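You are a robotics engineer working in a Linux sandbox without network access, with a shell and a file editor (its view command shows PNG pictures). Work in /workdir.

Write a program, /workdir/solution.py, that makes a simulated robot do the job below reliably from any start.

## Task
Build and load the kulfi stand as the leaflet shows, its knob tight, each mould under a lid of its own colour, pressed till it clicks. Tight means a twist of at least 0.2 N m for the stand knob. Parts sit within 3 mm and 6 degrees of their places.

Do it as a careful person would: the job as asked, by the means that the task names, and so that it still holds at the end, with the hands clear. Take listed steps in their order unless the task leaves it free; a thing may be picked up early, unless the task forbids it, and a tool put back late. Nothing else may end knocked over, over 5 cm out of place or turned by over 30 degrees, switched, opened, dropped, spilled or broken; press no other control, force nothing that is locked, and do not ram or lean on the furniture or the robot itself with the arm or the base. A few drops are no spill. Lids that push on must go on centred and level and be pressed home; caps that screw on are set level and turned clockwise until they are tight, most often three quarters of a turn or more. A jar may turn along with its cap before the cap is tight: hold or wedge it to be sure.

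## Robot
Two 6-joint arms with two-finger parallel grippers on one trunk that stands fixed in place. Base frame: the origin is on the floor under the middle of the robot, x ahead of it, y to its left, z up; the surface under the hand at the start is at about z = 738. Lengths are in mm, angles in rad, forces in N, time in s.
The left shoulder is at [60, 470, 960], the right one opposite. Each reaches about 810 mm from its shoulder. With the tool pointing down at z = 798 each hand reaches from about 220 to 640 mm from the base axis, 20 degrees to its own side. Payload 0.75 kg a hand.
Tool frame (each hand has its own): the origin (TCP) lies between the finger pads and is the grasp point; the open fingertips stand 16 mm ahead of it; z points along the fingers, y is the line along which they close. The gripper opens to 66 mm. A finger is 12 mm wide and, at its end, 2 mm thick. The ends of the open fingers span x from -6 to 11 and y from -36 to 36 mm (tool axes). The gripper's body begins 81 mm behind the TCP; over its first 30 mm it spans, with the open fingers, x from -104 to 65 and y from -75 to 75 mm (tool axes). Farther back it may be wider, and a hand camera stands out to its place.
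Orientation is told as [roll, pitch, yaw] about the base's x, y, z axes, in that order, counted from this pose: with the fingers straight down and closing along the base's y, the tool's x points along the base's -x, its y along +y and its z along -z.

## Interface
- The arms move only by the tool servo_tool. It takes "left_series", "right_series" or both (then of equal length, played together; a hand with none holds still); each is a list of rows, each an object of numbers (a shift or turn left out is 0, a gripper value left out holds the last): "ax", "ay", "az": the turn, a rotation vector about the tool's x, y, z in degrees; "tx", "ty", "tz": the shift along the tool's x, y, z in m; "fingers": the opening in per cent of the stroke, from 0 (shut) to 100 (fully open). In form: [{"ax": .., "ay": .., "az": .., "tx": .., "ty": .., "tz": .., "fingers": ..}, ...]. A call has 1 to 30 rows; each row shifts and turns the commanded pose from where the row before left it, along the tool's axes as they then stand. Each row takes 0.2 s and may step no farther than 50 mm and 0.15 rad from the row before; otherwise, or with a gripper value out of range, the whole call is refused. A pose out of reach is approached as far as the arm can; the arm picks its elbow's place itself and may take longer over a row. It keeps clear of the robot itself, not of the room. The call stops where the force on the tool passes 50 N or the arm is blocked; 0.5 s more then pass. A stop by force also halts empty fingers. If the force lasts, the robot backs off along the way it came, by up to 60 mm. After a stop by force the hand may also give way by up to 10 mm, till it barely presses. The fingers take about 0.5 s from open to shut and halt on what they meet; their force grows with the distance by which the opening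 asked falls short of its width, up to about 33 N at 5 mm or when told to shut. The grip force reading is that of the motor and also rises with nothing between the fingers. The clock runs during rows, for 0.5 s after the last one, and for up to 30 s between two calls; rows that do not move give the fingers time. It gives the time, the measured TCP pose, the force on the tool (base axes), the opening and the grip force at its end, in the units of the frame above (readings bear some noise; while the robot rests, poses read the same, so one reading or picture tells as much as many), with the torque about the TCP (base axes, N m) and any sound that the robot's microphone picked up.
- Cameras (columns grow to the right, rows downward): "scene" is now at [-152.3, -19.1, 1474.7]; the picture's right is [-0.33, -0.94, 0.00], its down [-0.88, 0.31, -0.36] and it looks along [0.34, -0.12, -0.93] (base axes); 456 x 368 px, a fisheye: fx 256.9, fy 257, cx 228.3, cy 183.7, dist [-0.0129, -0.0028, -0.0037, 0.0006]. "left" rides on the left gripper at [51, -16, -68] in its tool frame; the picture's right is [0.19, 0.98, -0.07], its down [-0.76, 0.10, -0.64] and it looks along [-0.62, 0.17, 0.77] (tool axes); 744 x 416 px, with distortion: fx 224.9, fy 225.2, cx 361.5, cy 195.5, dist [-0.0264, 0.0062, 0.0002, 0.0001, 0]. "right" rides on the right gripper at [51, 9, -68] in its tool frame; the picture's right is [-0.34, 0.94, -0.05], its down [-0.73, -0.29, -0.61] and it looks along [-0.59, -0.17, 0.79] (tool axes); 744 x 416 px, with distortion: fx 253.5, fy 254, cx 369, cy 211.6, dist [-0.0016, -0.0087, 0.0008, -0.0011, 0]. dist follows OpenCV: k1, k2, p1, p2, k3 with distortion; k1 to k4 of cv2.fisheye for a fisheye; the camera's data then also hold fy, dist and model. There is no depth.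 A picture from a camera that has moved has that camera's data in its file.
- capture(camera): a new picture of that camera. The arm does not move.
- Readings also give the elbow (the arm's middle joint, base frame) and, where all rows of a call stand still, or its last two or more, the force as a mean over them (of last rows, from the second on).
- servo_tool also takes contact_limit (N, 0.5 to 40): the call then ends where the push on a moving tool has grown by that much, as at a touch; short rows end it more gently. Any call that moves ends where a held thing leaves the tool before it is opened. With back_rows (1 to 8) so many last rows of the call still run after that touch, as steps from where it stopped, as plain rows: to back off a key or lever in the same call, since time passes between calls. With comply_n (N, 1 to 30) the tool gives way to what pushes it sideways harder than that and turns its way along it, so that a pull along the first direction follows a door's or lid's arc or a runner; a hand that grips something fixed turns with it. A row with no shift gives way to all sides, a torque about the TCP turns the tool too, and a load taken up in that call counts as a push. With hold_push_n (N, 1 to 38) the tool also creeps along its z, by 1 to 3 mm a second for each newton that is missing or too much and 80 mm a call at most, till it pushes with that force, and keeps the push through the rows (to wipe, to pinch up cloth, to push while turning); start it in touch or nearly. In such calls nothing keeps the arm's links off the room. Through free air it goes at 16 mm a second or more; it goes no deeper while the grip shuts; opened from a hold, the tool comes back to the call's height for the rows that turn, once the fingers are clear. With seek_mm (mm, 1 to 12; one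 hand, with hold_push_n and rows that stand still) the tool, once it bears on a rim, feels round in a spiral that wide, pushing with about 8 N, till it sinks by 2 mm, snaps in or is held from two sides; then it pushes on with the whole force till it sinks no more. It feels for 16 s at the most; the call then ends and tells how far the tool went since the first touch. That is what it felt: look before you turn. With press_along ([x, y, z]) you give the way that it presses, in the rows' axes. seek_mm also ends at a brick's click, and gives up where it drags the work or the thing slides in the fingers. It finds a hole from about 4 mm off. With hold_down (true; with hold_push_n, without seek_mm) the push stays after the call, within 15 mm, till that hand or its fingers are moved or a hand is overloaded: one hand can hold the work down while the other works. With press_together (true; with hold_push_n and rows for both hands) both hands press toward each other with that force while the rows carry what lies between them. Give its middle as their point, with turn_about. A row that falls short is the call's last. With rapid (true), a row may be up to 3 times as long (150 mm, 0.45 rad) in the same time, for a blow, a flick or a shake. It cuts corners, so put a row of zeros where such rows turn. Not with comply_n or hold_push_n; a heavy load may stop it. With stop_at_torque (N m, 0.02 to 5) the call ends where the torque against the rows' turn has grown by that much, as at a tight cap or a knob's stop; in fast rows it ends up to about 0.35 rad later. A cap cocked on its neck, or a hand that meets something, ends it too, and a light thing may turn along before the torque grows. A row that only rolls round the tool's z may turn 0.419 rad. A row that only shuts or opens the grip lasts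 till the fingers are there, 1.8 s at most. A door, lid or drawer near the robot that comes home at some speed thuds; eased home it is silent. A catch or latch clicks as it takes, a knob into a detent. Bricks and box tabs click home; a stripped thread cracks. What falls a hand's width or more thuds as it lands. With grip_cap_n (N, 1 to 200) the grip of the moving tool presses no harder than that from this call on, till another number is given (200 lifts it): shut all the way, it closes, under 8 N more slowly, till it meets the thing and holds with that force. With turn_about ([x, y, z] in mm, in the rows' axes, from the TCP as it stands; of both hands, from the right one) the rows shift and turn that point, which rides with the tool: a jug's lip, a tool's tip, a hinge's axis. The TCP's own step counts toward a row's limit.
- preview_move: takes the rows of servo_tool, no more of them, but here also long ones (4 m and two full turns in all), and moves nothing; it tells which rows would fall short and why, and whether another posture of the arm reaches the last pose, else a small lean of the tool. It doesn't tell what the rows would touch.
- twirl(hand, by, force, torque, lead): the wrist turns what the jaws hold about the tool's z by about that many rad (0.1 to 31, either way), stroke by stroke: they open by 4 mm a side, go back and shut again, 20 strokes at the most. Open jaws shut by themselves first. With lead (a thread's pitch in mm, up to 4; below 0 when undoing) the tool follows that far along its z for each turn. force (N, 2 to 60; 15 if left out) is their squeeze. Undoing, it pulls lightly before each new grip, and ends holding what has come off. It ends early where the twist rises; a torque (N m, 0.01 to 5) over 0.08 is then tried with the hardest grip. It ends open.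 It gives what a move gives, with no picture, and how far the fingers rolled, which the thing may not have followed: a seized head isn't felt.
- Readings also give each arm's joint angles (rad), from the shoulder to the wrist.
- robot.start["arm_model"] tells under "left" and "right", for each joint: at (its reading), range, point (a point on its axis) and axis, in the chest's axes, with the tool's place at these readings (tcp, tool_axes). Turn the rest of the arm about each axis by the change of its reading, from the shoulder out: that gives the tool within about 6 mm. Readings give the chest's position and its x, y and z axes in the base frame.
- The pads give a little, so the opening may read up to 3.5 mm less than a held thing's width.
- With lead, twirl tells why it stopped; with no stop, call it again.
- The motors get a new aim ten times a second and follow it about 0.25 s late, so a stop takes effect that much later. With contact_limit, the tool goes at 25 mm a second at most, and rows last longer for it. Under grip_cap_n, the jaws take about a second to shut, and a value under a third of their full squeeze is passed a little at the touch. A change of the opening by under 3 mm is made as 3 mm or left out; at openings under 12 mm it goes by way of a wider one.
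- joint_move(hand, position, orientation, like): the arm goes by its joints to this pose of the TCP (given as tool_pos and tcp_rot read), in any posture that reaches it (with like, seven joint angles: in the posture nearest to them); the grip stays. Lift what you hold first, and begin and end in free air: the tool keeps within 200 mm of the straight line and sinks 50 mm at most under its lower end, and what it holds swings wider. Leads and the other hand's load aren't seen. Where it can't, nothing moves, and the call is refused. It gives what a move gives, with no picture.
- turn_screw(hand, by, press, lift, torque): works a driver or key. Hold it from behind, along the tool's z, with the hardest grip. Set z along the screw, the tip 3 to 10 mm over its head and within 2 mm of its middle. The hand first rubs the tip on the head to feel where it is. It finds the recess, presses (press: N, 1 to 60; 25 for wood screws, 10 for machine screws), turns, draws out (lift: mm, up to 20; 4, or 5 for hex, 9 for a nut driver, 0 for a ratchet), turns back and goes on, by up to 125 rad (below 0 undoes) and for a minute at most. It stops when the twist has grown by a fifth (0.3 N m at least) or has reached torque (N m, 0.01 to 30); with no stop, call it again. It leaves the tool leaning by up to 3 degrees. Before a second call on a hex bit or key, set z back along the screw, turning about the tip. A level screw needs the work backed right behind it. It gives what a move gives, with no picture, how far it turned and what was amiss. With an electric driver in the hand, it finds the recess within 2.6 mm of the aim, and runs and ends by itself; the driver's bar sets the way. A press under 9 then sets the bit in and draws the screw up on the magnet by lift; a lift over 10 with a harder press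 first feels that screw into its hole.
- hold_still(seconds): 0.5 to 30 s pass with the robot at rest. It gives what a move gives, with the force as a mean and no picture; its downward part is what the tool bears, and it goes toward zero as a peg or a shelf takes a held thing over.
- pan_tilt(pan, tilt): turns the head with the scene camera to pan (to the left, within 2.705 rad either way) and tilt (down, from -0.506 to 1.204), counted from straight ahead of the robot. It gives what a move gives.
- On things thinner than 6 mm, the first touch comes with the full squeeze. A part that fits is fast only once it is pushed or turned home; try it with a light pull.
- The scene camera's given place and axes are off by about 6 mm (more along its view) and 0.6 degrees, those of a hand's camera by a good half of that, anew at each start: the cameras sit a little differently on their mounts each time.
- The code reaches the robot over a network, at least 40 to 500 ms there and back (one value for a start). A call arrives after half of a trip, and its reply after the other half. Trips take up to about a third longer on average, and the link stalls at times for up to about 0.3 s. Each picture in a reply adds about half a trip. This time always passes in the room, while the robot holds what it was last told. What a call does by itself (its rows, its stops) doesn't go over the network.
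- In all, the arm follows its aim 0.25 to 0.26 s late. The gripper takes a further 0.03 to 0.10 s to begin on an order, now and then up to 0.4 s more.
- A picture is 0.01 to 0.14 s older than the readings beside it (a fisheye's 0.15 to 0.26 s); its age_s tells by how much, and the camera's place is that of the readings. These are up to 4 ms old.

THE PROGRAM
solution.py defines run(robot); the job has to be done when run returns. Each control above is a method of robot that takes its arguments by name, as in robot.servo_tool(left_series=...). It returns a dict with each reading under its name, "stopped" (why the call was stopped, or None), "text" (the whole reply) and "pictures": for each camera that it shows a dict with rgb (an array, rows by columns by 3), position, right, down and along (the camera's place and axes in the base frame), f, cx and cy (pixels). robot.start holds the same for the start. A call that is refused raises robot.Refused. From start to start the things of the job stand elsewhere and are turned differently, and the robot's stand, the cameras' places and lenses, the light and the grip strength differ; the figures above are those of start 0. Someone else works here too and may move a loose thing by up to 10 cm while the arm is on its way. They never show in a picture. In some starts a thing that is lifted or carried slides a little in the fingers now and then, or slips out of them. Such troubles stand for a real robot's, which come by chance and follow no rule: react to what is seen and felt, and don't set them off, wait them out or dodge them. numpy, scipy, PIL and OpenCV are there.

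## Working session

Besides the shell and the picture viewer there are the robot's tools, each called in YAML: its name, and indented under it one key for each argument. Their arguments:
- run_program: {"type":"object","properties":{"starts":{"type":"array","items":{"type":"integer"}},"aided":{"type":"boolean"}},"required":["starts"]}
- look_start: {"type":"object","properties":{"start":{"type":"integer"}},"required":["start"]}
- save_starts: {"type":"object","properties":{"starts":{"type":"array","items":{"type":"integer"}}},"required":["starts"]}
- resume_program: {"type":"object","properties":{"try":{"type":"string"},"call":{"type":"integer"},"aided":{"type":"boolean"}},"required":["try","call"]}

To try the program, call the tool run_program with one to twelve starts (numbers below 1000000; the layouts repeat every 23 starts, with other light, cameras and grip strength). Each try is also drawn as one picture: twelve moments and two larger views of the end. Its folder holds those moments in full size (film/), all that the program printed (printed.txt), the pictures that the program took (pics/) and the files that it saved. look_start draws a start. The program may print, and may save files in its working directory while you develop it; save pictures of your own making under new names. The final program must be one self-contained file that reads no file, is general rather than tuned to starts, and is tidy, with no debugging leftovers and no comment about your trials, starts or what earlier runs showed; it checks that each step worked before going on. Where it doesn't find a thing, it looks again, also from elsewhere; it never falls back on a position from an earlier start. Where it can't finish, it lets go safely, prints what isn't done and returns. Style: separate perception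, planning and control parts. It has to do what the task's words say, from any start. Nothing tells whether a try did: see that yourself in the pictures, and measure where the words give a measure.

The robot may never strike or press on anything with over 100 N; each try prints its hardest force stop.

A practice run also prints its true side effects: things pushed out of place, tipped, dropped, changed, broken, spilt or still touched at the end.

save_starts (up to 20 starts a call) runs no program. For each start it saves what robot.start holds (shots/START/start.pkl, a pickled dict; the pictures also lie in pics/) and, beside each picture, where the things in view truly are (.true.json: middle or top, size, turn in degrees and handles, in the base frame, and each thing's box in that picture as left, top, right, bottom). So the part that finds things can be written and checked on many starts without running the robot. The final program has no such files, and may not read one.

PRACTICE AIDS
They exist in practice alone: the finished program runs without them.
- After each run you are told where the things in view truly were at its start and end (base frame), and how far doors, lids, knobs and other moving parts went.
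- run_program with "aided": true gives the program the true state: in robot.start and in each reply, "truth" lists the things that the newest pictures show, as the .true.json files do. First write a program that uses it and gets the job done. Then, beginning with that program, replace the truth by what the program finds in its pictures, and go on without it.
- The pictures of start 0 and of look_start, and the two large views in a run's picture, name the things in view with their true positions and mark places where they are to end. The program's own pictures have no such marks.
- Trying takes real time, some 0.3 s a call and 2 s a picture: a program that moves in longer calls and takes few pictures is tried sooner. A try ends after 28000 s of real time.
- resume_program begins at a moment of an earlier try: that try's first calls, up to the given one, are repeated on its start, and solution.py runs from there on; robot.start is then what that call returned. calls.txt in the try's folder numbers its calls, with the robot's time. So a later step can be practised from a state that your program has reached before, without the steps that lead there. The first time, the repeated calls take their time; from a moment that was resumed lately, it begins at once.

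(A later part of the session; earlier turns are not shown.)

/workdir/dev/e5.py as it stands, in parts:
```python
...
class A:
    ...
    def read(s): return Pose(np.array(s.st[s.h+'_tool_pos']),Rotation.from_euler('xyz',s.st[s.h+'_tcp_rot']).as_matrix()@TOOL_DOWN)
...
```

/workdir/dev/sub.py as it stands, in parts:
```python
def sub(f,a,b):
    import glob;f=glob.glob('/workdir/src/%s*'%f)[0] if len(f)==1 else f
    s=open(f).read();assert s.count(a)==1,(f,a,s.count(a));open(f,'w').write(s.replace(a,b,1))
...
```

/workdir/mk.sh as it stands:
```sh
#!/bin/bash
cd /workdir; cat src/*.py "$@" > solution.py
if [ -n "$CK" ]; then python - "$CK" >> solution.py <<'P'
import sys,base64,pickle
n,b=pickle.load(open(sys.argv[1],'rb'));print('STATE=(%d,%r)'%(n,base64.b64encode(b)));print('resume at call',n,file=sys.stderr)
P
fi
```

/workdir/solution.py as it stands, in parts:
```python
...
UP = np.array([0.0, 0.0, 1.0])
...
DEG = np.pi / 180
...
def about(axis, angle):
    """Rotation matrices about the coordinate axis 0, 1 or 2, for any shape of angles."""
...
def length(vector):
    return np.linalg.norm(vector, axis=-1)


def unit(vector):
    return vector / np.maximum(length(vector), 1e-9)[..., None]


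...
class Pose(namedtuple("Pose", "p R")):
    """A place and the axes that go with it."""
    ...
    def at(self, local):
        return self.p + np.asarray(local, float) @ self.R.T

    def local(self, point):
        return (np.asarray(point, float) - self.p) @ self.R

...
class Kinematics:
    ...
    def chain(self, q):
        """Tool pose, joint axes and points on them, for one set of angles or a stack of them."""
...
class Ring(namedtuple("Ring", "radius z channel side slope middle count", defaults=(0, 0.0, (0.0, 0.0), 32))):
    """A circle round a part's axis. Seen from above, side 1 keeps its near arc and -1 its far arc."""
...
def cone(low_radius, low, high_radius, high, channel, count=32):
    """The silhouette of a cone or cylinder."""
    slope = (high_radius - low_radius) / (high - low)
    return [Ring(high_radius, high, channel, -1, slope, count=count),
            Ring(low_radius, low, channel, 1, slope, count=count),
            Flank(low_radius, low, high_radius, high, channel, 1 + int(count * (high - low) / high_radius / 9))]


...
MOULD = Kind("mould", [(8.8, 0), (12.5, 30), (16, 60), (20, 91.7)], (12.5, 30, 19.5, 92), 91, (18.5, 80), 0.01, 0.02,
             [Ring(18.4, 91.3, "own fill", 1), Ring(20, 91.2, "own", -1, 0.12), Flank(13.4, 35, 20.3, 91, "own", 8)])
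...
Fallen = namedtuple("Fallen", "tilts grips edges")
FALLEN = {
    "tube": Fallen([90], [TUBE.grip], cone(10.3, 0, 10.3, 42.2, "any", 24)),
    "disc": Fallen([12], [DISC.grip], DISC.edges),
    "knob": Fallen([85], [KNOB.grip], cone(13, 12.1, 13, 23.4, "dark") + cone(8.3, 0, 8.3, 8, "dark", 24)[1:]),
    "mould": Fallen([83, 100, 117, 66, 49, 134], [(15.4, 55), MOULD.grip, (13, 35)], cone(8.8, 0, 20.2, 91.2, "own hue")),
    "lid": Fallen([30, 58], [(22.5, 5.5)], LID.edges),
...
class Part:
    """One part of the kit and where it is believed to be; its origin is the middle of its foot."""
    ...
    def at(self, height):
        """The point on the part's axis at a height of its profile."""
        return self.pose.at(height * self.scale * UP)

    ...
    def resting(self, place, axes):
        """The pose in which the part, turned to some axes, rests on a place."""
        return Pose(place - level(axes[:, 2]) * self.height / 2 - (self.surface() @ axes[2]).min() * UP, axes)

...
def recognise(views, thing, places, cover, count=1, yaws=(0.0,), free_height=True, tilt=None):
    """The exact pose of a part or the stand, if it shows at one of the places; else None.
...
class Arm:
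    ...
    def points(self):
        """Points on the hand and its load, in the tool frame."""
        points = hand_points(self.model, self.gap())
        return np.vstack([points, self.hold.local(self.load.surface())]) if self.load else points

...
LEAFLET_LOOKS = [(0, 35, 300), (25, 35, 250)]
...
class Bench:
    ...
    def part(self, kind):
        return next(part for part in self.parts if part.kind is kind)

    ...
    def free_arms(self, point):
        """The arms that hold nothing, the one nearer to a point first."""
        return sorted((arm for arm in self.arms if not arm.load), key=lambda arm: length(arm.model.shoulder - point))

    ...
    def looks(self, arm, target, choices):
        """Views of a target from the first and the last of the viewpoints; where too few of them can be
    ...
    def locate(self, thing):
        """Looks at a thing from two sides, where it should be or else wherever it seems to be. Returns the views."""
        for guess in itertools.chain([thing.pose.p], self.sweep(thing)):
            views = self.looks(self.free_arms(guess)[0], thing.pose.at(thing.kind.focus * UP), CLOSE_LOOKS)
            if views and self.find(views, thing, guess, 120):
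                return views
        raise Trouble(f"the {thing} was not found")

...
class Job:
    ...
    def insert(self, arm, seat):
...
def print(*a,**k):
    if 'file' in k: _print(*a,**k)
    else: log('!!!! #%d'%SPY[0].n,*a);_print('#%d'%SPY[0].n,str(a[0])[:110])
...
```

```bash
cd /workdir && cat src/i_bench.py src/j_job.py
```

```text
# ----------------------------------------------------------------------------------------------
# The bench: what is known of the things on it, and where the hands go to look at them
# ----------------------------------------------------------------------------------------------

TABLE = 738.0       # roughly, till the survey has measured it
HEAD_POSES = [(0.05, 0.8), (0.2, 0.9), (-0.1, 0.7)]

# Viewpoints as (yaw off the arm's line, lean, distance).
SURVEY_OWN_SIDE = [(0, 30, 330), (-30, 20, 260), (-85, 0, 250), (0, 5, 230), (85, 0, 250), (55, 25, 280)]
SURVEY_MIDDLE = [(45, 15, 300), (-5, 15, 260)]
LEAFLET_LOOKS = [(0, 35, 300), (25, 35, 250)]
CLOSE_LOOKS = [(yaw, 15, 200) for yaw in (-50, -25, 0, 25, 50)]
WIDE_LOOKS = [(yaw, 10, 300) for yaw in (0, 40)]


class Bench:
    def __init__(self, robot):
        self.robot = robot
        self.arms = self.left, self.right = [Arm(robot, hand) for hand in HANDS]
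        self.away = set(self.arms)      # the arms that are not parked
        self.head = HeadModel()
        self.table = TABLE
        self.parts, self.cups = [], []
        self.stand = self.order = None
        self.skew = 0                   # degrees by which viewpoints are turned off the usual ones

    def part(self, kind):
        return next(part for part in self.parts if part.kind is kind)

    def others(self, thing=None):
        without = self.stand.parts if isinstance(thing, Stand) else [thing]
        return [part for part in self.parts if part not in without]

    def holder(self, part):
        return next((arm for arm in self.arms if arm.load is part), None)

    def free_arms(self, point):
        """The arms that hold nothing, the one nearer to a point first."""
        return sorted((arm for arm in self.arms if not arm.load), key=lambda arm: length(arm.model.shoulder - point))

    def room(self, without=None, floor=CUPS):
        return Room(self.table + floor, [part for part in self.others(without) if not self.holder(part)] + self.cups)

    def spare_places(self, part):
        return spare_places(part, self.others(part), self.table)

    def go(self, arm, pose, spare=20.0):
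        """Takes one hand to a pose, once the other one is out of the way."""
        for other in self.away - {arm}:
            self.park(other)
        self.away.add(arm)
        arm.travel(pose, self.room(), spare)

    def park(self, arm):
        pose = Pose(np.array([270, np.sign(arm.model.shoulder[1]) * 440, 1000]), TOOL_DOWN)
        if arm.load:
            pose = Pose(pose.p + [60, 0, -60], tool_axes(0.0, np.arcsin(-arm.hold.R[2, 0])))
        arm.travel(pose, self.room())
        self.away.discard(arm)

    def looks(self, arm, target, choices):
        """Views of a target from the first and the last of the viewpoints; where too few of them can be
        taken, from farther off or from more steeply above."""
        room = self.room()
        options = (viewpoints(arm.model, room, target, np.add(choices, [self.skew, -steeper, farther]))
                   for steeper in (0, 20, 40) for farther in range(0, 161, 40))
        poses = max(options, key=lambda poses: min(len(poses), len(choices) // 2 + 1))
        views = []
        for pose in poses[:1] + poses[1:][-1:]:
            self.go(arm, pose)
            views.append(arm.look())
        return views

    def survey(self):
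        """Finds all parts and the errors of arms and cameras, and reads the leaflet."""
        for pan, tilt in HEAD_POSES:
            self.robot.pan_tilt(pan=pan, tilt=tilt)
            for arm in self.arms:
                self.park(arm)
            for model in (self.head, self.left.model, self.right.model):
                model.errors = np.zeros_like(model.errors)
            overview = self.robot.capture(camera="scene")["pictures"]["scene"]
            self.parts = spot_kit(self.head.view(overview), TABLE)
            coloured = np.mean([part.at(part.kind.focus) for part in self.parts if part.colour], axis=0)
            left_views, right_views = self.tour(self.left, coloured), self.tour(self.right, self.part(DISC).pose.p)
            tube = self.part(TUBE)
            sightings = calibrate(self.head.view(overview), left_views + right_views, self.others(tube))
            if all(sum(sighting.view.model is arm.model for sighting in sightings) >= 8 for arm in self.arms):
                break
        else:
            raise Trouble("the parts could not be made out")
        self.stand = Stand(self.part(BASE))
        self.cups = [Part(CUP, None, part.scale, part.pose) for part in self.parts if part.kind is MOULD]
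        self.table, tube.scale = self.stand.pose.p[2], self.stand.scale
        places = vacant(table_places(self.table + TRAY, 3.0), self.others(tube))
        tube.pose = recognise(right_views, tube, places[places[:, 1] < 100], self.others(tube), 3) or tube.pose
        self.order = self.read_order(left_views + right_views)

    def tour(self, arm, side):
        """Views of the arm's own side of the table and of the base, in many postures."""
        pictures, readings = [], []
        for target, choices in ((side, SURVEY_OWN_SIDE), (self.part(BASE).pose.p, SURVEY_MIDDLE)):
            for pose in viewpoints(arm.model, self.room(), target, choices, 40):
                self.go(arm, pose, 35)
                pictures.append(self.robot.capture(camera=arm.name)["pictures"][arm.name])
                readings.append(read_pose(arm.reading, arm.name))
        arm.model.find_mount(pictures, readings)
        return [arm.model.view(picture, OPEN) for picture in pictures]

    def read_order(self, views):
        """The order of colours that most views of the leaflet show. Looks again till two of them agree."""
        votes = Counter()
        pages = (np.array([LEAFLETS[0] + 50, y, self.table + 100]) for y in (0, 150, -150, 300, -300))
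        for batch in itertools.chain([views], (self.looks(self.free_arms(page)[0], page, LEAFLET_LOOKS) for page in pages)):
            votes.update(filter(None, (read_leaflet(view, self.table) for view in batch)))
            if max(votes.values(), default=0) > 1:
                break
        if not votes:
            raise Trouble("the leaflet could not be read")
        return votes.most_common(1)[0][0]

    def find(self, views, thing, middle, radius, **options):
        """Places a thing anew if the views show it within a radius of a point, and tells whether they do."""
        cover = [part for part in self.parts if part is not thing]
        places = middle + level_grid(radius, min(radius / 6, 2.5))
        if radius < 30:
            pose = recognise(views, thing, places, cover, **options)
        else:
            yaws = np.arange(-30, 30, 6) * DEG if thing.kind is DISC else [0.0]
            likely = np.vstack([vacant(places, self.others(thing)), middle + level_grid(8, 2)])
            pose = recognise(views, thing, likely, cover, 3, yaws, **options)
            if pose is None and thing is not self.stand:
                ground = vacant(level(places) + (self.table + TRAY / 2) * UP, cover)
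                pose = recognise_fallen(views, thing, ground, cover, yaws)
        thing.pose = pose or thing.pose
        if pose and thing is self.part(DISC):
            self.align_stand()
        return bool(pose)

    def align_stand(self):
        """A disc at the height of its seat hides the stand, but tells where that is."""
        off = self.part(DISC).pose.p - Seat(self.part(DISC), self.part(BASE)).rest().p
        if abs(off[2]) < 10:
            self.stand.pose = self.stand.pose.moved(level(off))

    def locate(self, thing):
        """Looks at a thing from two sides, where it should be or else wherever it seems to be. Returns the views."""
        for guess in itertools.chain([thing.pose.p], self.sweep(thing)):
            views = self.looks(self.free_arms(guess)[0], thing.pose.at(thing.kind.focus * UP), CLOSE_LOOKS)
            if views and self.find(views, thing, guess, 120):
                return views
        raise Trouble(f"the {thing} was not found")

    def sweep(self, thing):
        """Looks over the whole table, near a lost thing's last place first, and yields where it seems to be."""
        last = level(thing.pose.p) + (self.table + TRAY / 2) * UP
        patches = [np.array([x, y, last[2]]) for x in (340, 580) for y in range(-360, 501, 210)]
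        for patch in [last] + sorted(patches, key=lambda patch: length(patch - last)):
            views = self.looks(self.free_arms(patch)[0], patch, WIDE_LOOKS)
            if views and self.find(views, thing, patch, 170):
                yield thing.pose.p


# ----------------------------------------------------------------------------------------------
# The job
# ----------------------------------------------------------------------------------------------

SKEWS = (0, 0, 15, -15, 30, -30, 8, -8, 22, -22)    # one for each try at a step, so that the tries differ


class Job:
    def __init__(self, robot):
        self.bench = Bench(robot)
        self.leeway = 14.0      # of the stand's place

    def perform(self):
        self.bench.survey()
        for seat in self.seats():
            self.persist(seat)

    def seats(self):
        """The leaflet's steps in their order. Each one is worked out when those before it are done."""
        bench = self.bench
        for kind in (TUBE, DISC, KNOB):
            yield Seat(bench.part(kind), bench.part(BASE))
        bench.locate(bench.stand)
        for colour, hole in zip(bench.order, loading_holes(bench.part(DISC), bench.left.model)):
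            yield Seat(self.handiest(MOULD, colour), bench.part(DISC), hole)
        for mould in [part for part in bench.stand.parts if part.kind is MOULD]:
            yield Seat(self.handiest(LID, mould.colour), mould)

    def handiest(self, kind, colour):
        loose = [part for part in self.bench.others(self.bench.stand) if part.kind is kind and part.colour == colour]
        return min(loose, key=lambda part: length(part.pose.p - self.bench.left.model.shoulder))

    def persist(self, seat):
        """Tries a step till it has worked, looking at things anew after each failure."""
        for failures, self.bench.skew in enumerate(SKEWS):
            try:
                if failures:
                    self.recover(seat, regrasp=seat.loose or failures % 2 == 0)
                self.bring_stand()
                self.install(seat)
                self.bench.stand.parts.append(seat.part)
                return
            except Trouble as trouble:
                print(f"Fitting the {seat.part}: {trouble}.")
        raise Trouble(f"the {seat.part} could not be fitted")

    def recover(self, seat, regrasp):
        """Notes where a lost part may have come down, or sets a held one down for a new grip.
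        Then looks for the stand, unless the disc may be hiding it."""
        bench, part = self.bench, seat.part
        arm = bench.holder(part)
        if arm and not arm.grips(part):
            below = level(arm.load_pose().p) + bench.table * UP
            part.pose = seat.rest() if length(level(below - seat.rest().p)) < 30 else upright(below)
            release(arm)
        elif arm and (regrasp or part.has_fallen):
            self.set_down(arm)
        if part.kind is not DISC:
            bench.locate(bench.stand)

    def better_place(self):
        bench = self.bench
        return stand_place(bench.left.model, bench.right.model, bench.stand, bench.others(bench.stand), self.leeway)

    def bring_stand(self):
        """Slides the stand, which is too heavy to lift, to where both hands work on it well."""
        bench, stand = self.bench, self.bench.stand
        views = self.better_place() and bench.locate(stand)
        while place := self.better_place():
            arm, way = bench.free_arms(stand.pose.p)[0], place.p - stand.pose.p
            handle = [part for part in stand.parts if not part.colour][-1]
            grasp = plan_grasp(arm.model, bench.room(handle, 0), handle, [handle.pose.moved(way)], pull=unit(way))
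            self.pick(arm, handle, grasp, views)
            with suppress(Trouble):
                drag(arm, place)
            stand.pose = stand.pose.moved(level(arm.pose().at(PAD) - stand.pose.p))
            release(arm)
            views = bench.locate(stand)
            if length(place.p - stand.pose.p) > 0.8 * length(way):
                self.leeway += 8
                raise Trouble("the stand did not come along")

    def install(self, seat):
        bench, part = self.bench, seat.part
        arm = bench.holder(part)
        if arm is None:
            views = bench.locate(part)
            if seat.is_taken() and not seat.loose:
                return
            arm = self.fetch(seat, views)
        snaps = arm.snaps
        try:
            if not seat.is_taken():
                self.insert(arm, seat)
        except Trouble:
            if arm.snaps == snaps:
                raise
        try:
            if seat.loose and part.kind is KNOB:
                screw(arm)
            elif seat.loose:
                press(arm, snaps)
            seat.loose = False
        finally:
            release(arm)
        if part.kind is not KNOB:
            self.check(arm, seat)

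    def fetch(self, seat, views):
        """Grips a part so that it can go on its seat, if need be after moving or turning it. Returns the arm."""
        part = seat.part
        for _ in range(5):
            if part.kind is LID and part.pose.R[2, 2] > 0 and is_upturned(views, part):
                part.pose = Pose(part.at(10.2), part.pose.R @ about(0, np.pi))
            if arm := self.pick_for(part, [part.kind.grip], [seat.rest()], seat.fitting.steepest, views):
                return arm
            self.shift(part, views)
            views = self.bench.locate(part)
        raise Trouble("no grip suits its seat")

    def shift(self, part, views):
        """Takes a part in any way, and puts it down where and how it is handier."""
        grips, targets = [part.kind.grip], self.bench.spare_places(part)
        if part.has_fallen:
            lying = lying_poses(part, targets)
            grips, targets = FALLEN[part.kind.name].grips, lying if part.kind is MOULD else targets + lying
        arm = self.pick_for(part, grips, targets, 150, views)
        if arm is None:
            raise Trouble(f"the {part} cannot be reached")
        self.set_down(arm, targets)

    def pick_for(self, part, grips, targets, steepest, views):
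        """Grips a part so that it can be brought to one of the targets. Returns the arm, if there is a way."""
        bench = self.bench
        for arm, part.grip in itertools.product(bench.free_arms(part.pose.p), grips):
            if grasp := plan_grasp(arm.model, bench.room(part, 0), part, targets, steepest, roll=4 * bench.skew * DEG):
                self.pick(arm, part, grasp, views)
                return arm
        return None

    def pick(self, arm, part, grasp, views):
        """Grips a part after a last look from close by, which counts where the earlier views disagree."""
        if grasp is None:
            raise Trouble(f"the {part} cannot be reached")
        thing = self.bench.stand if part in self.bench.stand.parts else part
        planned = part.at(part.grip[1])
        self.bench.go(arm, approach(arm.model, self.bench.room(part, 0), grasp))
        last = [arm.look()]
        if not self.bench.find(last, thing, thing.pose.p, 8):
            raise Trouble(f"the {thing} is no longer where it was")
        close = thing.pose
        self.bench.find(views + last, thing, close.p, 4)
        if length(level(thing.pose.p - close.p)) > 3:
            thing.pose = close
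        take(arm, part, grasp.moved(part.at(part.grip[1]) - planned))

    def carry(self, arm, places, roll=0.0):
        """The load's pose at the first of the places that the arm reaches, turned to where it holds it best."""
        for place in places:
            pose = best_spin(arm.model, self.bench.room(floor=0), arm.load, place, arm.hold, roll=roll)
            if pose:
                return pose
        raise Trouble(f"the {arm.load} cannot be brought to its place")

    def set_down(self, arm, targets=()):
        """Puts the load down at one of the targets, or else at a spare place or where it came from."""
        places = self.bench.spare_places(arm.load)
        place = self.carry(arm, [*targets, *places, *lying_poses(arm.load, places), arm.source])
        self.bench.go(arm, place.moved(30 * UP) @ arm.hold)
        arm.hold = find_hold(arm.look(), arm.load, arm.hold) or arm.hold
        arm.move(place.moved(-5 * UP) @ arm.hold, 5)
        arm.load.pose = place
        release(arm)

    def aim(self, arm, seat):
        """Carries the load to above its seat and looks at both; where the seat does not show, the other
        hand looks for it. Returns the load's pose in the seat's mouth."""
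        bench, part, stand, aside = self.bench, arm.load, self.bench.stand, seat.fitting.aside
        sought, located = seat.carrier if seat.carrier.kind is MOULD else stand, False
        for _ in range(4):
            mouth = Pose(seat.mouth().p, self.carry(arm, [seat.rest()], seat.fitting.roll).R)
            above = mouth.moved(22 * UP) @ arm.hold
            bench.go(arm, peek_pose(arm.model, bench.room(), part, arm.hold, above, aside, sought) if aside else above)
            view = arm.look()
            arm.hold = find_hold(view, part, arm.hold) or arm.hold
            part.pose = arm.load_pose()
            shown = any(bench.find([view], stand, stand.pose.p, radius, free_height=False) for radius in (25, 130))
            if sought is not stand:
                shown = bench.find([view], sought, sought.pose.p, 4, free_height=False)
            if not (shown or located):
                located = bench.locate(stand)
            elif length(seat.mouth().p - mouth.p) < 8:
                mouth = Pose(seat.mouth().p, mouth.R)
                if aside:
                    bench.go(arm, mouth.moved(22 * UP) @ arm.hold)
                return mouth
        raise Trouble("its seat does not stay in place")

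    def insert(self, arm, seat):
        part = seat.part
        if part.kind is LID and not seat.loose:
            return straighten(arm, seat.rest().p)
        mouth = self.aim(arm, seat)
        if part.kind is MOULD:
            hover(arm, mouth, 1.0, above=4)
        else:
            mouth = enter(arm, mouth, seat.fitting.catch)
        lower(arm, mouth.moved(seat.rest().p - seat.mouth().p))
        if part.kind is KNOB:
            start_thread(arm)

    def check(self, arm, seat):
        """Looks whether the part that the hand has just let go of sits on its seat."""
        views = [arm.look()]
        self.bench.find(views, self.bench.stand, self.bench.stand.pose.p, 20, free_height=False)
        if not (self.bench.find(views, seat.part, seat.rest().p, 4, tilt=0.01) and seat.is_taken(within=3.0)):
            raise Trouble("it does not show on its seat")

    def withdraw(self):
        """Sets down whatever is still held and takes the hands clear."""
        for arm in self.bench.arms * 2:
            with suppress(Trouble):
                if arm.load and arm.grips(arm.load):
                    self.set_down(arm)
                elif arm.load:
                    release(arm)
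                if arm in self.bench.away:
                    self.bench.park(arm)


def run(robot):
    job = Job(robot)
    try:
        job.perform()
        print("The stand is built and loaded.")
    except (Trouble, robot.Refused, ValueError) as trouble:
        undone = ", ".join(map(str, job.bench.others(job.bench.stand))) or "all parts"
        print(f"Stopped because {trouble}. Not fitted: {undone}.")
    job.withdraw()
```

```bash
cd /workdir && ./mk.sh && python - <<'P'
import ast,re,collections
src=open('solution.py').read()
t=ast.parse(src)
names=collections.Counter(re.findall(r'[A-Za-z_][A-Za-z_0-9]*',src))
defs=[]
for n in ast.walk(t):
    if isinstance(n,(ast.FunctionDef,ast.ClassDef)): defs.append(n.name)
    if isinstance(n,(ast.Import,ast.ImportFrom)): defs+= [a.asname or a.name for a in n.names]
for n in t.body:
    if isinstance(n,ast.Assign):
        for x in n.targets:
            defs+=[y.id for y in ast.walk(x) if isinstance(y,ast.Name)]
loads=collections.Counter()
for n in ast.walk(t):
    if isinstance(n,ast.Name) and isinstance(n.ctx,ast.Load): loads[n.id]+=1
    if isinstance(n,ast.Attribute) and isinstance(n.ctx,ast.Load): loads[n.attr]+=1
print('unused defs',[d for d in defs if loads[d]==0 and not d.startswith('__')])
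# unused args / locals
for f in ast.walk(t):
    if isinstance(f,ast.FunctionDef):
        l={n.id for n in ast.walk(f) if isinstance(n,ast.Name) and isinstance(n.ctx,ast.Load)}
        s={n.id for n in ast.walk(f) if isinstance(n,ast.Name) and isinstance(n.ctx,ast.Store)}|{a.arg for a in f.args.args}
        u=s-l-{'_','self'}
        if u: print(f.name,u)
attrs={n.attr for n in ast.walk(t) if isinstance(n,ast.Attribute) and isinstance(n.ctx,ast.Store)}
print('attrs never read',[a for a in attrs if loads[a]==0])
import builtins
alls={n.id for n in ast.walk(t) if isinstance(n,ast.Name) and isinstance(n.ctx,ast.Store)}|set(defs)|{a.arg for n in ast.walk(t) if isinstance(n,ast.arguments) for a in n.args+n.kwonlyargs+[x for x in (n.vararg,n.kwarg) if x]}|{n.name for n in ast.walk(t) if isinstance(n,ast.ExceptHandler)}
print('undefined',{n.id for n in ast.walk(t) if isinstance(n,ast.Name) and isinstance(n.ctx,ast.Load)}-alls-set(dir(builtins)))
L=src.split('\n')
print(len(L),max(map(len,L)),sum(len(l)>120 for l in L))
for i,l in enumerate(L):
    if len(l)>120: print(i+1,len(l),l.strip()[:70])
P
grep -n "open(\|pickle\|truth\|imwrite\|save" solution.py
```

```text
unused defs ['run', 'on_plane']
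trace {'eye'}
attrs never read []
undefined set()
1951 128 7
452 125 cone(10.3, 0, 10.3, 42.2, "any", 24) + [Ring(10.3, 42.2, "light", 1, c
471 122 "mould": Fallen([83, 100, 117, 66, 49, 134], [(15.4, 55), MOULD.grip, 
528 127 distances = np.sum((self.pose.at(self.height / 2 * UP) - points) * ray
566 126 rings = [ring for ring in rings if length(place.p[:2] - ring.middle) +
924 128 pose = pose or recognise(views, lying, places[::3] + lying.pose.p * UP
1147 125 return [part.resting(place.p + lift * UP, about(2, yaw * DEG) @ about(
1662 124 for batch in itertools.chain([views], (self.looks(self.free_arms(page)
```

```bash
cd /workdir && cat dev/dbg.py && ls runs | tail -8 && ls runs/053_start190
```

```text
import pickle,time,traceback,sys
np.set_printoptions(suppress=True,linewidth=220,precision=2)
OUT=open('out.txt','w');VIEWS=[];TRUTH=[None];T0=time.time()
def log(*a): print(*a,file=OUT,flush=True)
cn=dict(yell='yellow',mang='yellow',pink='pink',rose='pink',gree='green',pist='green')
def dots(im,view,shape,pose,u,col,k=1,r=10,cover=()):
    o=outline(view,shape,pose,u,cover);px=view.project(pose.at(o.points))
    for p in px[o.exposed&view.visible(px)]: cv2.circle(im,tuple((((p+.5)*k-.5)*16).clip(-1e5,1e5).astype(int).tolist()),r,col,-1,cv2.LINE_AA,4)
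class Spy:
    def __init__(s,r): s.r=r;s.start=r.start;s.Refused=r.Refused;s.n=0;s.pic=None
    def __getattr__(s,k):
        def f(**a):
            x=getattr(s.r,k)(**a);s.n+=1;SPY[0]=s
            if x.get('truth'): TRUTH[0]=x['truth']
            s.t=x.get('time',getattr(s,'t',0))
            if k=='capture': s.pic=x['pictures'][a['camera']]
            extra=[l for l in x['text'].split('\n') if l and not l.startswith(('time','left_','right_','chest','head','left j','right j')) and 'stops so far' not in l]
            if extra and k!='capture': log('   #%d %s: %s'%(s.n,k,' / '.join(extra)[:400]))
            return x
        return f
SPY=[None]
_look=Arm.look
def look(s):
    v=_look(s);v.n=SPY[0].n;v.rec=dict(n=v.n,hand=s.name,pic=dict(SPY[0].pic,rgb=cv2.imencode('.png',SPY[0].pic['rgb'])[1]),gap=s.gap(),fits=[],truth=TRUTH[0]);VIEWS.append(v.rec);return v
Arm.look=look
_fit=fit
def fit(views,shape,pose,scale,*a,**k):
    f=_fit(views,shape,pose,scale,*a,**k)
    if hasattr(views[-1],'rec'):
        fr=sys._getframe(1)
        while fr.f_code.co_name[0]=='<': fr=fr.f_back
        p=fr.f_locals.get('thing') or fr.f_locals.get('part');n=(p.kind.name,p.colour) if isinstance(p,Part) else None
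        log('  fit',fr.f_code.co_name,p,[v.n for v in views if hasattr(v,'n')],'sup %.2f seen %.2f'%(f.support,f.seen),'p',f.pose.p.round(1),'d',(f.pose.p-pose.p).round(1),'ax',(f.pose.R[:2,2]/DEG).round(1))
        for v in views:
            if hasattr(v,'rec'): v.rec['fits']+=[((q.kind.name,q.colour),scale,tuple(f.pose@p.pose.inverse()@q.pose),f.support) for q in p.parts] if isinstance(p,Stand) else [(n,scale,tuple(f.pose),f.support)]
    return f
_settle=Arm.settle
def settle(s,goal,point,*a,**k):
    n=SPY[0].n;r=_settle(s,goal,point,*a,**k);log('  settle #%d tries'%SPY[0].n,SPY[0].n-n,s.pose().at(point)-goal.at(point),'trim',(s.trim*1e3).round(0));return r
Arm.settle=settle
def dump(job):
    pickle.dump((VIEWS,{a.name:{k:(tuple(v) if isinstance(v,Pose) else v) for k,v in a.model.__dict__.items()} for a in job.bench.arms}),open('views.pkl','wb'))
def truth_of(part):
    c=[t for t in TRUTH[0] if t['name'].endswith(part.kind.name) and cn.get(t['name'][:4])==part.colour]
    return min(c,key=lambda t:length(np.array(t['centre'])-part.pose.p)) if c else None
import io,base64
STATE=None
class Pk(pickle.Pickler):
    def persistent_id(s,o):
        if isinstance(o,Spy): return 'robot'
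        if isinstance(o,Kind): return o.name.upper()
        if isinstance(o,type) and globals().get(o.__name__) is o and o.__module__==__name__: return o.__name__
class Un(pickle.Unpickler):
    def persistent_load(s,k): return SPY[0] if k=='robot' else globals()[k]
def checkpoint(job,name,**extra):
    for a in job.bench.arms: a.reading={k:v for k,v in a.reading.items() if k not in('pictures','truth')}
    b=io.BytesIO();Pk(b).dump((job,extra));pickle.dump((SPY[0].n,b.getvalue()),open('ck_%s.pkl'%name,'wb'));log('CK',name,SPY[0].n,'t=%.0f'%(time.time()-T0))
def begin(robot):
    SPY[0]=Spy(robot)
    if STATE is None: return Job(SPY[0]),{}
    SPY[0].n=STATE[0];return Un(io.BytesIO(base64.b64decode(STATE[1]))).load()
def brief(arm):
    return '#%d %s'%(SPY[0].n,(arm.load_pose().p if arm.load else arm.pose().p).round(1))+' gap %.1f M %.2f Fz %.0f'%(arm.gap(),arm.torque(),arm.reading[arm.name+'_contact_force'][2])
def traced(name):
    f=globals()[name]
    def g(arm,*a,**k):
        n=SPY[0].n
        try: return f(arm,*a,**k)
        finally: log(' ',name,arm.name[0],'%d calls'%(SPY[0].n-n),brief(arm),*['to %s'%x.p.round(1) for x in a if isinstance(x,Pose) and name!='take'],*(['lean %.0f'%(np.arccos(-arm.pose().R[2,2])/DEG),'T',tshort(a[0])] if name=='take' else []))
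    globals()[name]=g
def tshort(part):
    t=TRUTH[0] and truth_of(part);return t and (t['centre'],t['tilt'],t['foot_top_z'][0])
for _n in 'take drag enter lower screw tighten regrip press straighten start_thread stroke'.split(): traced(_n)
_sink=Arm.sink
def sink(s,d):
    _sink(s,d)
    if d>0 or d==-10: log('   peck' if d>0 else '   pull',brief(s))
Arm.sink=sink
_print=print
def print(*a,**k):
    if 'file' in k: _print(*a,**k)
    else: log('!!!! #%d'%SPY[0].n,*a);_print('#%d'%SPY[0].n,str(a[0])[:110])
_persist=Job.persist
def persist(s,seat):
    k=len(s.bench.stand.parts);checkpoint(s,str(k));log('=====',k,seat.part,'t=%.0f'%SPY[0].t);_persist(s,seat);log('  done',tshort(seat.part),tshort(s.bench.part(BASE)))
    if k>=LAST: raise Trouble('enough')
Job.persist=persist
LAST=99
def seats(s):
    b=s.bench;M=b.stand.parts
    while len(M)<16:
        k=len(M)-1
        if k<3: yield Seat(b.part((TUBE,DISC,KNOB)[k]),M[0]);continue
        if not hasattr(s,'holes'): b.locate(b.stand);s.holes=loading_holes(b.part(DISC),b.left.model)
        yield Seat(s.handiest(MOULD,b.order[k-3]),b.part(DISC),s.holes[k-3]) if k<9 else Seat(s.handiest(LID,M[k-5].colour),M[k-5])
Job.seats=seats
def run(robot):
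    job,X=begin(robot);SPY[0].t=0
    try:
        if STATE is None: job.bench.survey();log(job.bench.order,'scale %.3f'%job.bench.stand.scale)
        for seat in job.seats(): job.persist(seat)
        print('ALL DONE')
    except Trouble as e: print('STOP %s'%e)
    except Exception: log(traceback.format_exc());print('CRASH')
    try: job.withdraw()
    except Exception: log(traceback.format_exc())
    log('END t=%.0f real %.0f'%(SPY[0].t,time.time()-T0));dump(job)
_push=Arm.push
def push(s,f,place):
    _push(s,f,place)
    if f!=5: log('   push',brief(s),'drift',(s.load_pose().p-place.p).round(1))
Arm.push=push
052_start196
052_start221
053_start186
053_start187
053_start188
053_start189
053_start190
053_start191
calls.txt
ck_1.pkl
ck_10.pkl
ck_11.pkl
ck_12.pkl
ck_13.pkl
ck_14.pkl
ck_15.pkl
ck_2.pkl
ck_3.pkl
ck_4.pkl
ck_5.pkl
ck_6.pkl
ck_7.pkl
ck_8.pkl
ck_9.pkl
film
film.png
out.txt
pics
printed.txt
solution.py
views.pkl
```

```bash
cd /workdir && grep -n "\.rays\|on_plane" src/*.py dev/dbg.py dev/show.py dev/fuzz.py dev/t11.py; cat dev/sub.py; python - <<'P'
import sys; sys.path.insert(0,'dev')
from sub import sub
sub('b','''    def rays(self, pixels):
        lens = np.array([[self.focal[0], 0, self.centre[0]], [0, self.focal[1], self.centre[1]], [0, 0, 1]])
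        undistort = cv2.fisheye.undistortPoints if self.fisheye else cv2.undistortPoints
        flat = undistort(np.array(pixels, float).reshape(-1, 1, 2), lens, self.distortion).reshape(-1, 2)
        return unit(np.column_stack([flat, np.ones(len(flat))]) @ self.pose.R.T)

    def on_plane(self, pixels, height):
        rays = self.rays(pixels)
        return self.pose.p + rays * ((height - self.pose.p[2]) / np.minimum(rays[:, 2], -1e-3))[:, None]

''','')
sub('c','''            cone(10.3, 0, 10.3, 42.2, "any", 24) + [Ring(10.3, 42.2, "light", 1, count=24), Ring(4, 42.4, "dark", count=24)])''',
'''            cone(10.3, 0, 10.3, 42.2, "any", 24)
            + [Ring(10.3, 42.2, "light", 1, count=24), Ring(4, 42.4, "dark", count=24)])''')
sub('c','''    "mould": Fallen([83, 100, 117, 66, 49, 134], [(15.4, 55), MOULD.grip, (13, 35)], cone(8.8, 0, 20.2, 91.2, "own hue")),''',
'''    "mould": Fallen([83, 100, 117, 66, 49, 134], [(15.4, 55), MOULD.grip, (13, 35)],
                    cone(8.8, 0, 20.2, 91.2, "own hue")),''')
sub('c','''        distances = np.sum((self.pose.at(self.height / 2 * UP) - points) * rays, axis=1)[:, None] + np.arange(-size, size, 2.5)
        along = self.pose.local(points[:, None] + rays[:, None] * np.maximum(distances, 4)[..., None]) / self.scale
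''','''        nearest = np.sum((self.pose.at(self.height / 2 * UP) - points) * rays, axis=1)
        distances = np.maximum(nearest[:, None] + np.arange(-size, size, 2.5), 4)
        along = self.pose.local(points[:, None] + rays[:, None] * distances[..., None]) / self.scale
''')
sub('c','''            place = Pose(place.p / self.scale, place.R)
            rings = [ring for ring in rings if length(place.p[:2] - ring.middle) + ring.radius > part.radius / self.scale + 4]
''','''            place, covered = Pose(place.p / self.scale, place.R), part.radius / self.scale + 4
            rings = [ring for ring in rings if length(place.p[:2] - ring.middle) + ring.radius > covered]
''')
sub('f','''    for tilt in FALLEN[part.kind.name].tilts:
        lying = Part(part.kind, part.colour, part.scale, part.resting(np.zeros(3), about(1, tilt * DEG)))
        pose = pose or recognise(views, lying, places[::3] + lying.pose.p * UP, cover, 4, np.arange(0, 360, 10) * DEG, tilt=0.1)
''','''    all_round = np.arange(0, 360, 10) * DEG
    for tilt in FALLEN[part.kind.name].tilts:
        lying = Part(part.kind, part.colour, part.scale, part.resting(np.zeros(3), about(1, tilt * DEG)))
        pose = pose or recognise(views, lying, places[::3] + lying.pose.p * UP, cover, 4, all_round, tilt=0.1)
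''')
sub('g','''    return [part.resting(place.p + lift * UP, about(2, yaw * DEG) @ about(1, tilt * DEG)) for lift, tilt, yaw, place in ways]
''','''    return [part.resting(place.p + lift * UP, about(2, yaw * DEG) @ about(1, tilt * DEG))
            for lift, tilt, yaw, place in ways]
''')
sub('i','''        for batch in itertools.chain([views], (self.looks(self.free_arms(page)[0], page, LEAFLET_LOOKS) for page in pages)):
''','''        more_views = (self.looks(self.free_arms(page)[0], page, LEAFLET_LOOKS) for page in pages)
        for batch in itertools.chain([views], more_views):
''')
sub('j','''        bench.locate(bench.stand)
        for colour, hole''','''        with suppress(Trouble):
            bench.locate(bench.stand)       # it may have turned with the knob
        for colour, hole''')
P
./mk.sh && python -c "
import solution;print('ok')" && awk 'length>120' solution.py | wc -l
```

```text
src/b_vision.py:70:    def on_plane(self, pixels, height):
src/b_vision.py:71:        rays = self.rays(pixels)
def sub(f,a,b):
    import glob;f=glob.glob('/workdir/src/%s*'%f)[0] if len(f)==1 else f
    s=open(f).read();assert s.count(a)==1,(f,a,s.count(a));open(f,'w').write(s.replace(a,b,1))
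def cut(f,a,b,new):
    import glob;f=glob.glob('/workdir/src/%s*'%f)[0] if len(f)==1 else f
    s=open(f).read();i=s.index(a);j=s.index(b,i+1) if b else len(s);open(f,'w').write(s[:i]+new+s[j:])
ok
0
```

run_program:
  starts: [202,203,207,208,215,216]

```text
start 202: the program ran to its end; ended at 1959 s after 868 calls; force stops 1, the hardest at 50 N; side effects: none; picture: runs/054_start202/film.png
truly, at the start (base frame, mm): kulfi stand base middle [516.0, 60.0, 793.0], turned -94.0 degrees; spacer tube middle [472.0, -169.0, 781.0], turned -170.0 degrees; mould holder disc middle [652.0, -184.0, 766.0], turned -157.0 degrees; mango kulfi mould middle [606.0, 356.0, 808.0], turned 38.0 degrees; pistachio kulfi mould middle [692.0, 423.0, 808.0], turned 51.0 degrees; rose kulfi mould middle [666.0, 265.0, 808.0], turned -99.0 degrees; mango kulfi mould middle [619.0, 434.0, 808.0], turned -134.0 degrees; pistachio kulfi mould middle [593.0, 277.0, 808.0], turned 116.0 degrees; rose kulfi mould middle [679.0, 344.0, 808.0], turned 76.0 degrees; stand knob middle [477.0, -260.0, 770.0], turned 49.0 degrees; yellow mould lid middle [528.0, 299.0, 768.0], turned 42.0 degrees; green mould lid middle [479.0, 462.0, 768.0], turned 135.0 degrees; pink mould lid middle [536.0, 380.0, 768.0], turned 115.0 degrees; yellow mould lid middle [436.0, 312.0, 768.0], turned 95.0 degrees; green mould lid middle [552.0, 450.0, 768.0], turned -153.0 degrees; pink mould lid middle [441.0, 372.0, 768.0], turned 26.0 degrees
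truly, at the end (base frame, mm): kulfi stand base middle [327.0, 21.0, 793.0], turned -78.0 degrees; mould holder disc middle [327.0, 21.0, 816.0], turned -134.0 degrees; mango kulfi mould middle [282.0, -26.0, 810.0], turned -16.0 degrees; pistachio kulfi mould middle [309.0, 85.0, 810.0], turned -31.0 degrees; rose kulfi mould middle [263.0, 37.0, 810.0], turned -108.0 degrees; pistachio kulfi mould middle [346.0, -42.0, 810.0], turned 88.0 degrees; rose kulfi mould middle [391.0, 6.0, 810.0], turned 33.0 degrees; stand knob middle [327.0, 21.0, 840.0], turned -179.0 degrees; yellow mould lid middle [373.0, 68.0, 866.0], turned 11.0 degrees; green mould lid middle [346.0, -42.0, 866.0], turned 28.0 degrees; pink mould lid middle [263.0, 37.0, 866.0], turned 65.0 degrees; yellow mould lid middle [282.0, -26.0, 866.0], turned 49.0 degrees; green mould lid middle [309.0, 85.0, 866.0], turned 153.0 degrees; pink mould lid middle [391.0, 6.0, 866.0], turned -62.0 degrees; mould board middle [579.0, 360.0, 768.0], turned -99.0 degrees
Fitting the knob: stopped in row 2 (right hand): the force on the tool passed its limit at 50 N (the readings are from after the stop); the commanded pose is now the measured one.
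Fitting the pink mould: stopped in row 7 (left hand): the held thing left the tool; the commanded pose is now the measured one.
The stand is built and loaded.

start 203: the program ran to its end; ended at 1379 s after 707 calls; force stops 0; side effects: none; picture: runs/054_start203/film.png
truly, at the start (base frame, mm): kulfi stand base middle [527.0, 98.0, 784.0], turned -86.0 degrees; spacer tube middle [439.0, -143.0, 772.0], turned 169.0 degrees; mould holder disc middle [614.0, -184.0, 759.0], turned -33.0 degrees; pistachio kulfi mould middle [596.0, 421.0, 798.0], turned -88.0 degrees; rose kulfi mould middle [604.0, 270.0, 798.0], turned -40.0 degrees; mango kulfi mould middle [530.0, 342.0, 798.0], turned 127.0 degrees; pistachio kulfi mould middle [534.0, 267.0, 798.0], turned 13.0 degrees; rose kulfi mould middle [600.0, 346.0, 798.0], turned -7.0 degrees; mango kulfi mould middle [526.0, 417.0, 798.0], turned -164.0 degrees; stand knob middle [508.0, -270.0, 763.0], turned -149.0 degrees; green mould lid middle [372.0, 447.0, 759.0], turned 103.0 degrees; pink mould lid middle [464.0, 326.0, 760.0], turned -63.0 degrees; yellow mould lid middle [470.0, 264.0, 760.0], turned -3.0 degrees; green mould lid middle [464.0, 416.0, 760.0], turned 121.0 degrees; pink mould lid middle [399.0, 324.0, 760.0], turned -140.0 degrees; yellow mould lid middle [406.0, 254.0, 760.0], turned -22.0 degrees
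truly, at the end (base frame, mm): kulfi stand base middle [321.0, 23.0, 784.0], turned -95.0 degrees; mould holder disc middle [322.0, 23.0, 806.0], turned -12.0 degrees; pistachio kulfi mould middle [364.0, 70.0, 800.0], turned -140.0 degrees; mango kulfi mould middle [262.0, 35.0, 800.0], turned 80.0 degrees; pistachio kulfi mould middle [281.0, -23.0, 800.0], turned -34.0 degrees; rose kulfi mould middle [342.0, -35.0, 800.0], turned -44.0 degrees; mango kulfi mould middle [383.0, 11.0, 800.0], turned 144.0 degrees; stand knob middle [321.0, 23.0, 828.0], turned -51.0 degrees; green mould lid middle [281.0, -23.0, 853.0], turned 18.0 degrees; pink mould lid middle [303.0, 81.0, 853.0], turned -100.0 degrees; yellow mould lid middle [262.0, 35.0, 853.0], turned -40.0 degrees; green mould lid middle [364.0, 70.0, 853.0], turned 76.0 degrees; pink mould lid middle [342.0, -35.0, 853.0], turned 137.0 degrees; yellow mould lid middle [383.0, 11.0, 853.0], turned -46.0 degrees; mould board middle [505.0, 341.0, 761.0], turned -87.0 degrees
The stand is built and loaded.

start 207: the program ran to its end; ended at 668 s after 289 calls; force stops 0; side effects: none; picture: runs/054_start207/film.png
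truly, at the start (base frame, mm): kulfi stand base middle [482.0, 11.0, 777.0], turned -87.0 degrees; spacer tube middle [664.0, -79.0, 759.0], turned -166.0 degrees; mould holder disc middle [641.0, -256.0, 754.0], turned 1.0 degrees; pistachio kulfi mould middle [613.0, 345.0, 791.0], turned 40.0 degrees; rose kulfi mould middle [631.0, 204.0, 791.0], turned -66.0 degrees; mango kulfi mould middle [556.0, 266.0, 791.0], turned -62.0 degrees; pistachio kulfi mould middle [565.0, 196.0, 791.0], turned -18.0 degrees; rose kulfi mould middle [622.0, 275.0, 791.0], turned -121.0 degrees; mango kulfi mould middle [547.0, 337.0, 791.0], turned -171.0 degrees; stand knob middle [415.0, -123.0, 750.0], turned -39.0 degrees; green mould lid middle [406.0, 421.0, 748.0], turned -169.0 degrees; pink mould lid middle [495.0, 255.0, 755.0], turned 100.0 degrees; yellow mould lid middle [503.0, 178.0, 755.0], turned 56.0 degrees; green mould lid middle [474.0, 319.0, 755.0], turned -90.0 degrees; pink mould lid middle [426.0, 256.0, 755.0], turned 102.0 degrees; yellow mould lid middle [441.0, 174.0, 755.0], turned -7.0 degrees
truly, at the end (base frame, mm): kulfi stand base middle [317.0, 20.0, 777.0], turned -72.0 degrees; mould holder disc middle [641.0, -256.0, 754.0], turned 1.0 degrees; pistachio kulfi mould middle [613.0, 345.0, 791.0], turned 40.0 degrees; rose kulfi mould middle [631.0, 204.0, 791.0], turned -66.0 degrees; mango kulfi mould middle [556.0, 266.0, 791.0], turned -62.0 degrees; pistachio kulfi mould middle [565.0, 196.0, 791.0], turned -18.0 degrees; rose kulfi mould middle [622.0, 275.0, 791.0], turned -121.0 degrees; mango kulfi mould middle [547.0, 337.0, 791.0], turned -171.0 degrees; stand knob middle [415.0, -123.0, 750.0], turned -39.0 degrees;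 green mould lid middle [406.0, 421.0, 748.0], turned -169.0 degrees; pink mould lid middle [495.0, 255.0, 755.0], turned 100.0 degrees; yellow mould lid middle [503.0, 178.0, 755.0], turned 56.0 degrees; green mould lid middle [474.0, 319.0, 755.0], turned -90.0 degrees; pink mould lid middle [426.0, 256.0, 755.0], turned 102.0 degrees; yellow mould lid middle [441.0, 174.0, 755.0], turned -7.0 degrees; mould board middle [533.0, 263.0, 756.0], turned -83.0 degrees
Fitting the tube: the tube cannot be reached.
Fitting the tube: the tube cannot be reached.
Fitting the tube: the tube cannot be reached.
Fitting the tube: the tube cannot be reached.
Fitting the tube: the tube cannot be reached.
Fitting the tube: the tube cannot be reached.
Fitting the tube: the tube cannot be reached.
Fitting the tube: the tube cannot be reached.
Fitting the tube: the tube cannot be reached.
Fitting the tube: the tube cannot be reached.
Stopped because the tube could not be fitted. Not fitted: disc, yellow mould, yellow mould, pink mould, pink mould, green mould, green mould, yellow lid, yellow lid, pink lid, pink lid, green lid, green lid, knob, tube.

start 208: the program ran to its end; ended at 1901 s after 790 calls; force stops 0; side effects: none; picture: runs/054_start208/film.png
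truly, at the start (base frame, mm): kulfi stand base middle [442.0, 101.0, 785.0], turned -78.0 degrees; spacer tube middle [613.0, -3.0, 767.0], turned 129.0 degrees; mould holder disc middle [569.0, -167.0, 762.0], turned 97.0 degrees; pistachio kulfi mould middle [651.0, 428.0, 799.0], turned 128.0 degrees; rose kulfi mould middle [641.0, 287.0, 799.0], turned -73.0 degrees; mango kulfi mould middle [580.0, 363.0, 799.0], turned 147.0 degrees; pistachio kulfi mould middle [575.0, 292.0, 799.0], turned -98.0 degrees; rose kulfi mould middle [646.0, 358.0, 799.0], turned 151.0 degrees; mango kulfi mould middle [585.0, 433.0, 799.0], turned 60.0 degrees; stand knob middle [394.0, -180.0, 758.0], turned -166.0 degrees; green mould lid middle [396.0, 424.0, 756.0], turned 104.0 degrees; pink mould lid middle [518.0, 355.0, 763.0], turned 105.0 degrees; yellow mould lid middle [503.0, 285.0, 763.0], turned 114.0 degrees; green mould lid middle [495.0, 474.0, 763.0], turned -169.0 degrees; pink mould lid middle [456.0, 386.0, 763.0], turned -166.0 degrees; yellow mould lid middle [450.0, 306.0, 763.0], turned -148.0 degrees
truly, at the end (base frame, mm): kulfi stand base middle [316.0, 24.0, 785.0], turned -64.0 degrees; mould holder disc middle [316.0, 24.0, 806.0], turned -176.0 degrees; pistachio kulfi mould middle [342.0, 77.0, 801.0], turned 89.0 degrees; mango kulfi mould middle [258.0, 19.0, 801.0], turned 94.0 degrees; pistachio kulfi mould middle [290.0, -28.0, 801.0], turned -125.0 degrees; rose kulfi mould middle [349.0, -25.0, 801.0], turned 98.0 degrees; mango kulfi mould middle [375.0, 28.0, 801.0], turned 16.0 degrees; stand knob middle [316.0, 24.0, 826.0], turned -105.0 degrees; green mould lid middle [290.0, -28.0, 850.0], turned 46.0 degrees; pink mould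 lid middle [283.0, 72.0, 850.0], turned 59.0 degrees; yellow mould lid middle [258.0, 19.0, 850.0], turned 79.0 degrees; green mould lid middle [342.0, 77.0, 850.0], turned 138.0 degrees; pink mould lid middle [349.0, -25.0, 850.0], turned -163.0 degrees; yellow mould lid middle [375.0, 28.0, 850.0], turned -176.0 degrees; mould board middle [556.0, 365.0, 763.0], turned -94.0 degrees
Fitting the green mould: stopped in row 5 (left hand): the held thing left the tool; the commanded pose is now the measured one.
Fitting the green mould: it does not show on its seat.
The stand is built and loaded.

start 215: the program ran to its end; ended at 1638 s after 723 calls; force stops 0; side effects: none; picture: runs/054_start215/film.png
truly, at the start (base frame, mm): kulfi stand base middle [537.0, 30.0, 780.0], turned -79.0 degrees; spacer tube middle [448.0, -187.0, 761.0], turned -40.0 degrees; mould holder disc middle [654.0, -305.0, 755.0], turned -115.0 degrees; mango kulfi mould middle [621.0, 259.0, 795.0], turned 110.0 degrees; rose kulfi mould middle [687.0, 181.0, 795.0], turned -6.0 degrees; pistachio kulfi mould middle [694.0, 330.0, 795.0], turned -44.0 degrees; mango kulfi mould middle [625.0, 333.0, 795.0], turned -143.0 degrees; rose kulfi mould middle [691.0, 255.0, 795.0], turned 143.0 degrees; pistachio kulfi mould middle [618.0, 184.0, 795.0], turned -21.0 degrees; yellow mould lid middle [546.0, 194.0, 757.0], turned -109.0 degrees; pink mould lid middle [557.0, 268.0, 757.0], turned -64.0 degrees; green mould lid middle [465.0, 403.0, 753.0], turned -121.0 degrees; yellow mould lid middle [479.0, 191.0, 757.0], turned 114.0 degrees; pink mould lid middle [470.0, 305.0, 757.0], turned -100.0 degrees; green mould lid middle [552.0, 402.0, 753.0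], turned -137.0 degrees; mould board middle [597.0, 260.0, 757.0], turned -93.0 degrees
truly, at the end (base frame, mm): kulfi stand base middle [317.0, 21.0, 780.0], turned -81.0 degrees; mould holder disc middle [317.0, 21.0, 802.0], turned -70.0 degrees; pistachio kulfi mould middle [256.0, 31.0, 797.0], turned -133.0 degrees; mango kulfi mould middle [277.0, -27.0, 797.0], turned 164.0 degrees; rose kulfi mould middle [338.0, -38.0, 797.0], turned 136.0 degrees; pistachio kulfi mould middle [377.0, 10.0, 797.0], turned -43.0 degrees; stand knob middle [317.0, 21.0, 824.0], turned -146.0 degrees; yellow mould lid middle [357.0, 67.0, 848.0], turned -134.0 degrees; pink mould lid middle [296.0, 78.0, 848.0], turned -102.0 degrees; green mould lid middle [377.0, 10.0, 848.0], turned 125.0 degrees; yellow mould lid middle [277.0, -27.0, 848.0], turned 76.0 degrees; pink mould lid middle [338.0, -38.0, 848.0], turned -107.0 degrees; green mould lid middle [256.0, 31.0, 848.0], turned 147.0 degrees
The stand is built and loaded.

start 216: the program ran to its end; ended at 1708 s after 791 calls; force stops 0; side effects: none; picture: runs/054_start216/film.png
truly, at the start (base frame, mm): kulfi stand base middle [470.0, 22.0, 786.0], turned -99.0 degrees; spacer tube middle [438.0, -325.0, 775.0], turned -62.0 degrees; mould holder disc middle [553.0, -266.0, 763.0], turned 160.0 degrees; pistachio kulfi mould middle [634.0, 346.0, 799.0], turned 69.0 degrees; mango kulfi mould middle [559.0, 287.0, 799.0], turned -170.0 degrees; rose kulfi mould middle [613.0, 208.0, 799.0], turned -102.0 degrees; pistachio kulfi mould middle [549.0, 218.0, 799.0], turned -121.0 degrees; mango kulfi mould middle [570.0, 355.0, 799.0], turned 100.0 degrees; rose kulfi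 mould middle [623.0, 277.0, 799.0], turned 146.0 degrees; stand knob middle [379.0, -231.0, 766.0], turned -69.0 degrees; green mould lid middle [398.0, 376.0, 761.0], turned 144.0 degrees; yellow mould lid middle [494.0, 229.0, 764.0], turned 14.0 degrees; pink mould lid middle [490.0, 287.0, 764.0], turned 22.0 degrees; green mould lid middle [496.0, 357.0, 764.0], turned -115.0 degrees; yellow mould lid middle [404.0, 175.0, 760.0], turned -26.0 degrees; pink mould lid middle [429.0, 304.0, 764.0], turned -1.0 degrees
truly, at the end (base frame, mm): kulfi stand base middle [310.0, 18.0, 786.0], turned 29.0 degrees; mould holder disc middle [309.0, 17.0, 806.0], turned -32.0 degrees; pistachio kulfi mould middle [312.0, 74.0, 801.0], turned 68.0 degrees; mango kulfi mould middle [261.0, 48.0, 801.0], turned 146.0 degrees; rose kulfi mould middle [258.0, -10.0, 801.0], turned -147.0 degrees; pistachio kulfi mould middle [308.0, -41.0, 801.0], turned -118.0 degrees; mango kulfi mould middle [358.0, -14.0, 801.0], turned 61.0 degrees; rose kulfi mould middle [361.0, 44.0, 801.0], turned 109.0 degrees; stand knob middle [310.0, 18.0, 827.0], turned -141.0 degrees; green mould lid middle [308.0, -41.0, 850.0], turned -44.0 degrees; yellow mould lid middle [261.0, 48.0, 850.0], turned -23.0 degrees; pink mould lid middle [258.0, -10.0, 850.0], turned -23.0 degrees; green mould lid middle [312.0, 74.0, 850.0], turned -159.0 degrees; yellow mould lid middle [358.0, -14.0, 850.0], turned -39.0 degrees; pink mould lid middle [361.0, 44.0, 850.0], turned -24.0 degrees; lid board middle [503.0, -258.0, 759.0], turned -86.0 degrees
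The stand is built and loaded.
```

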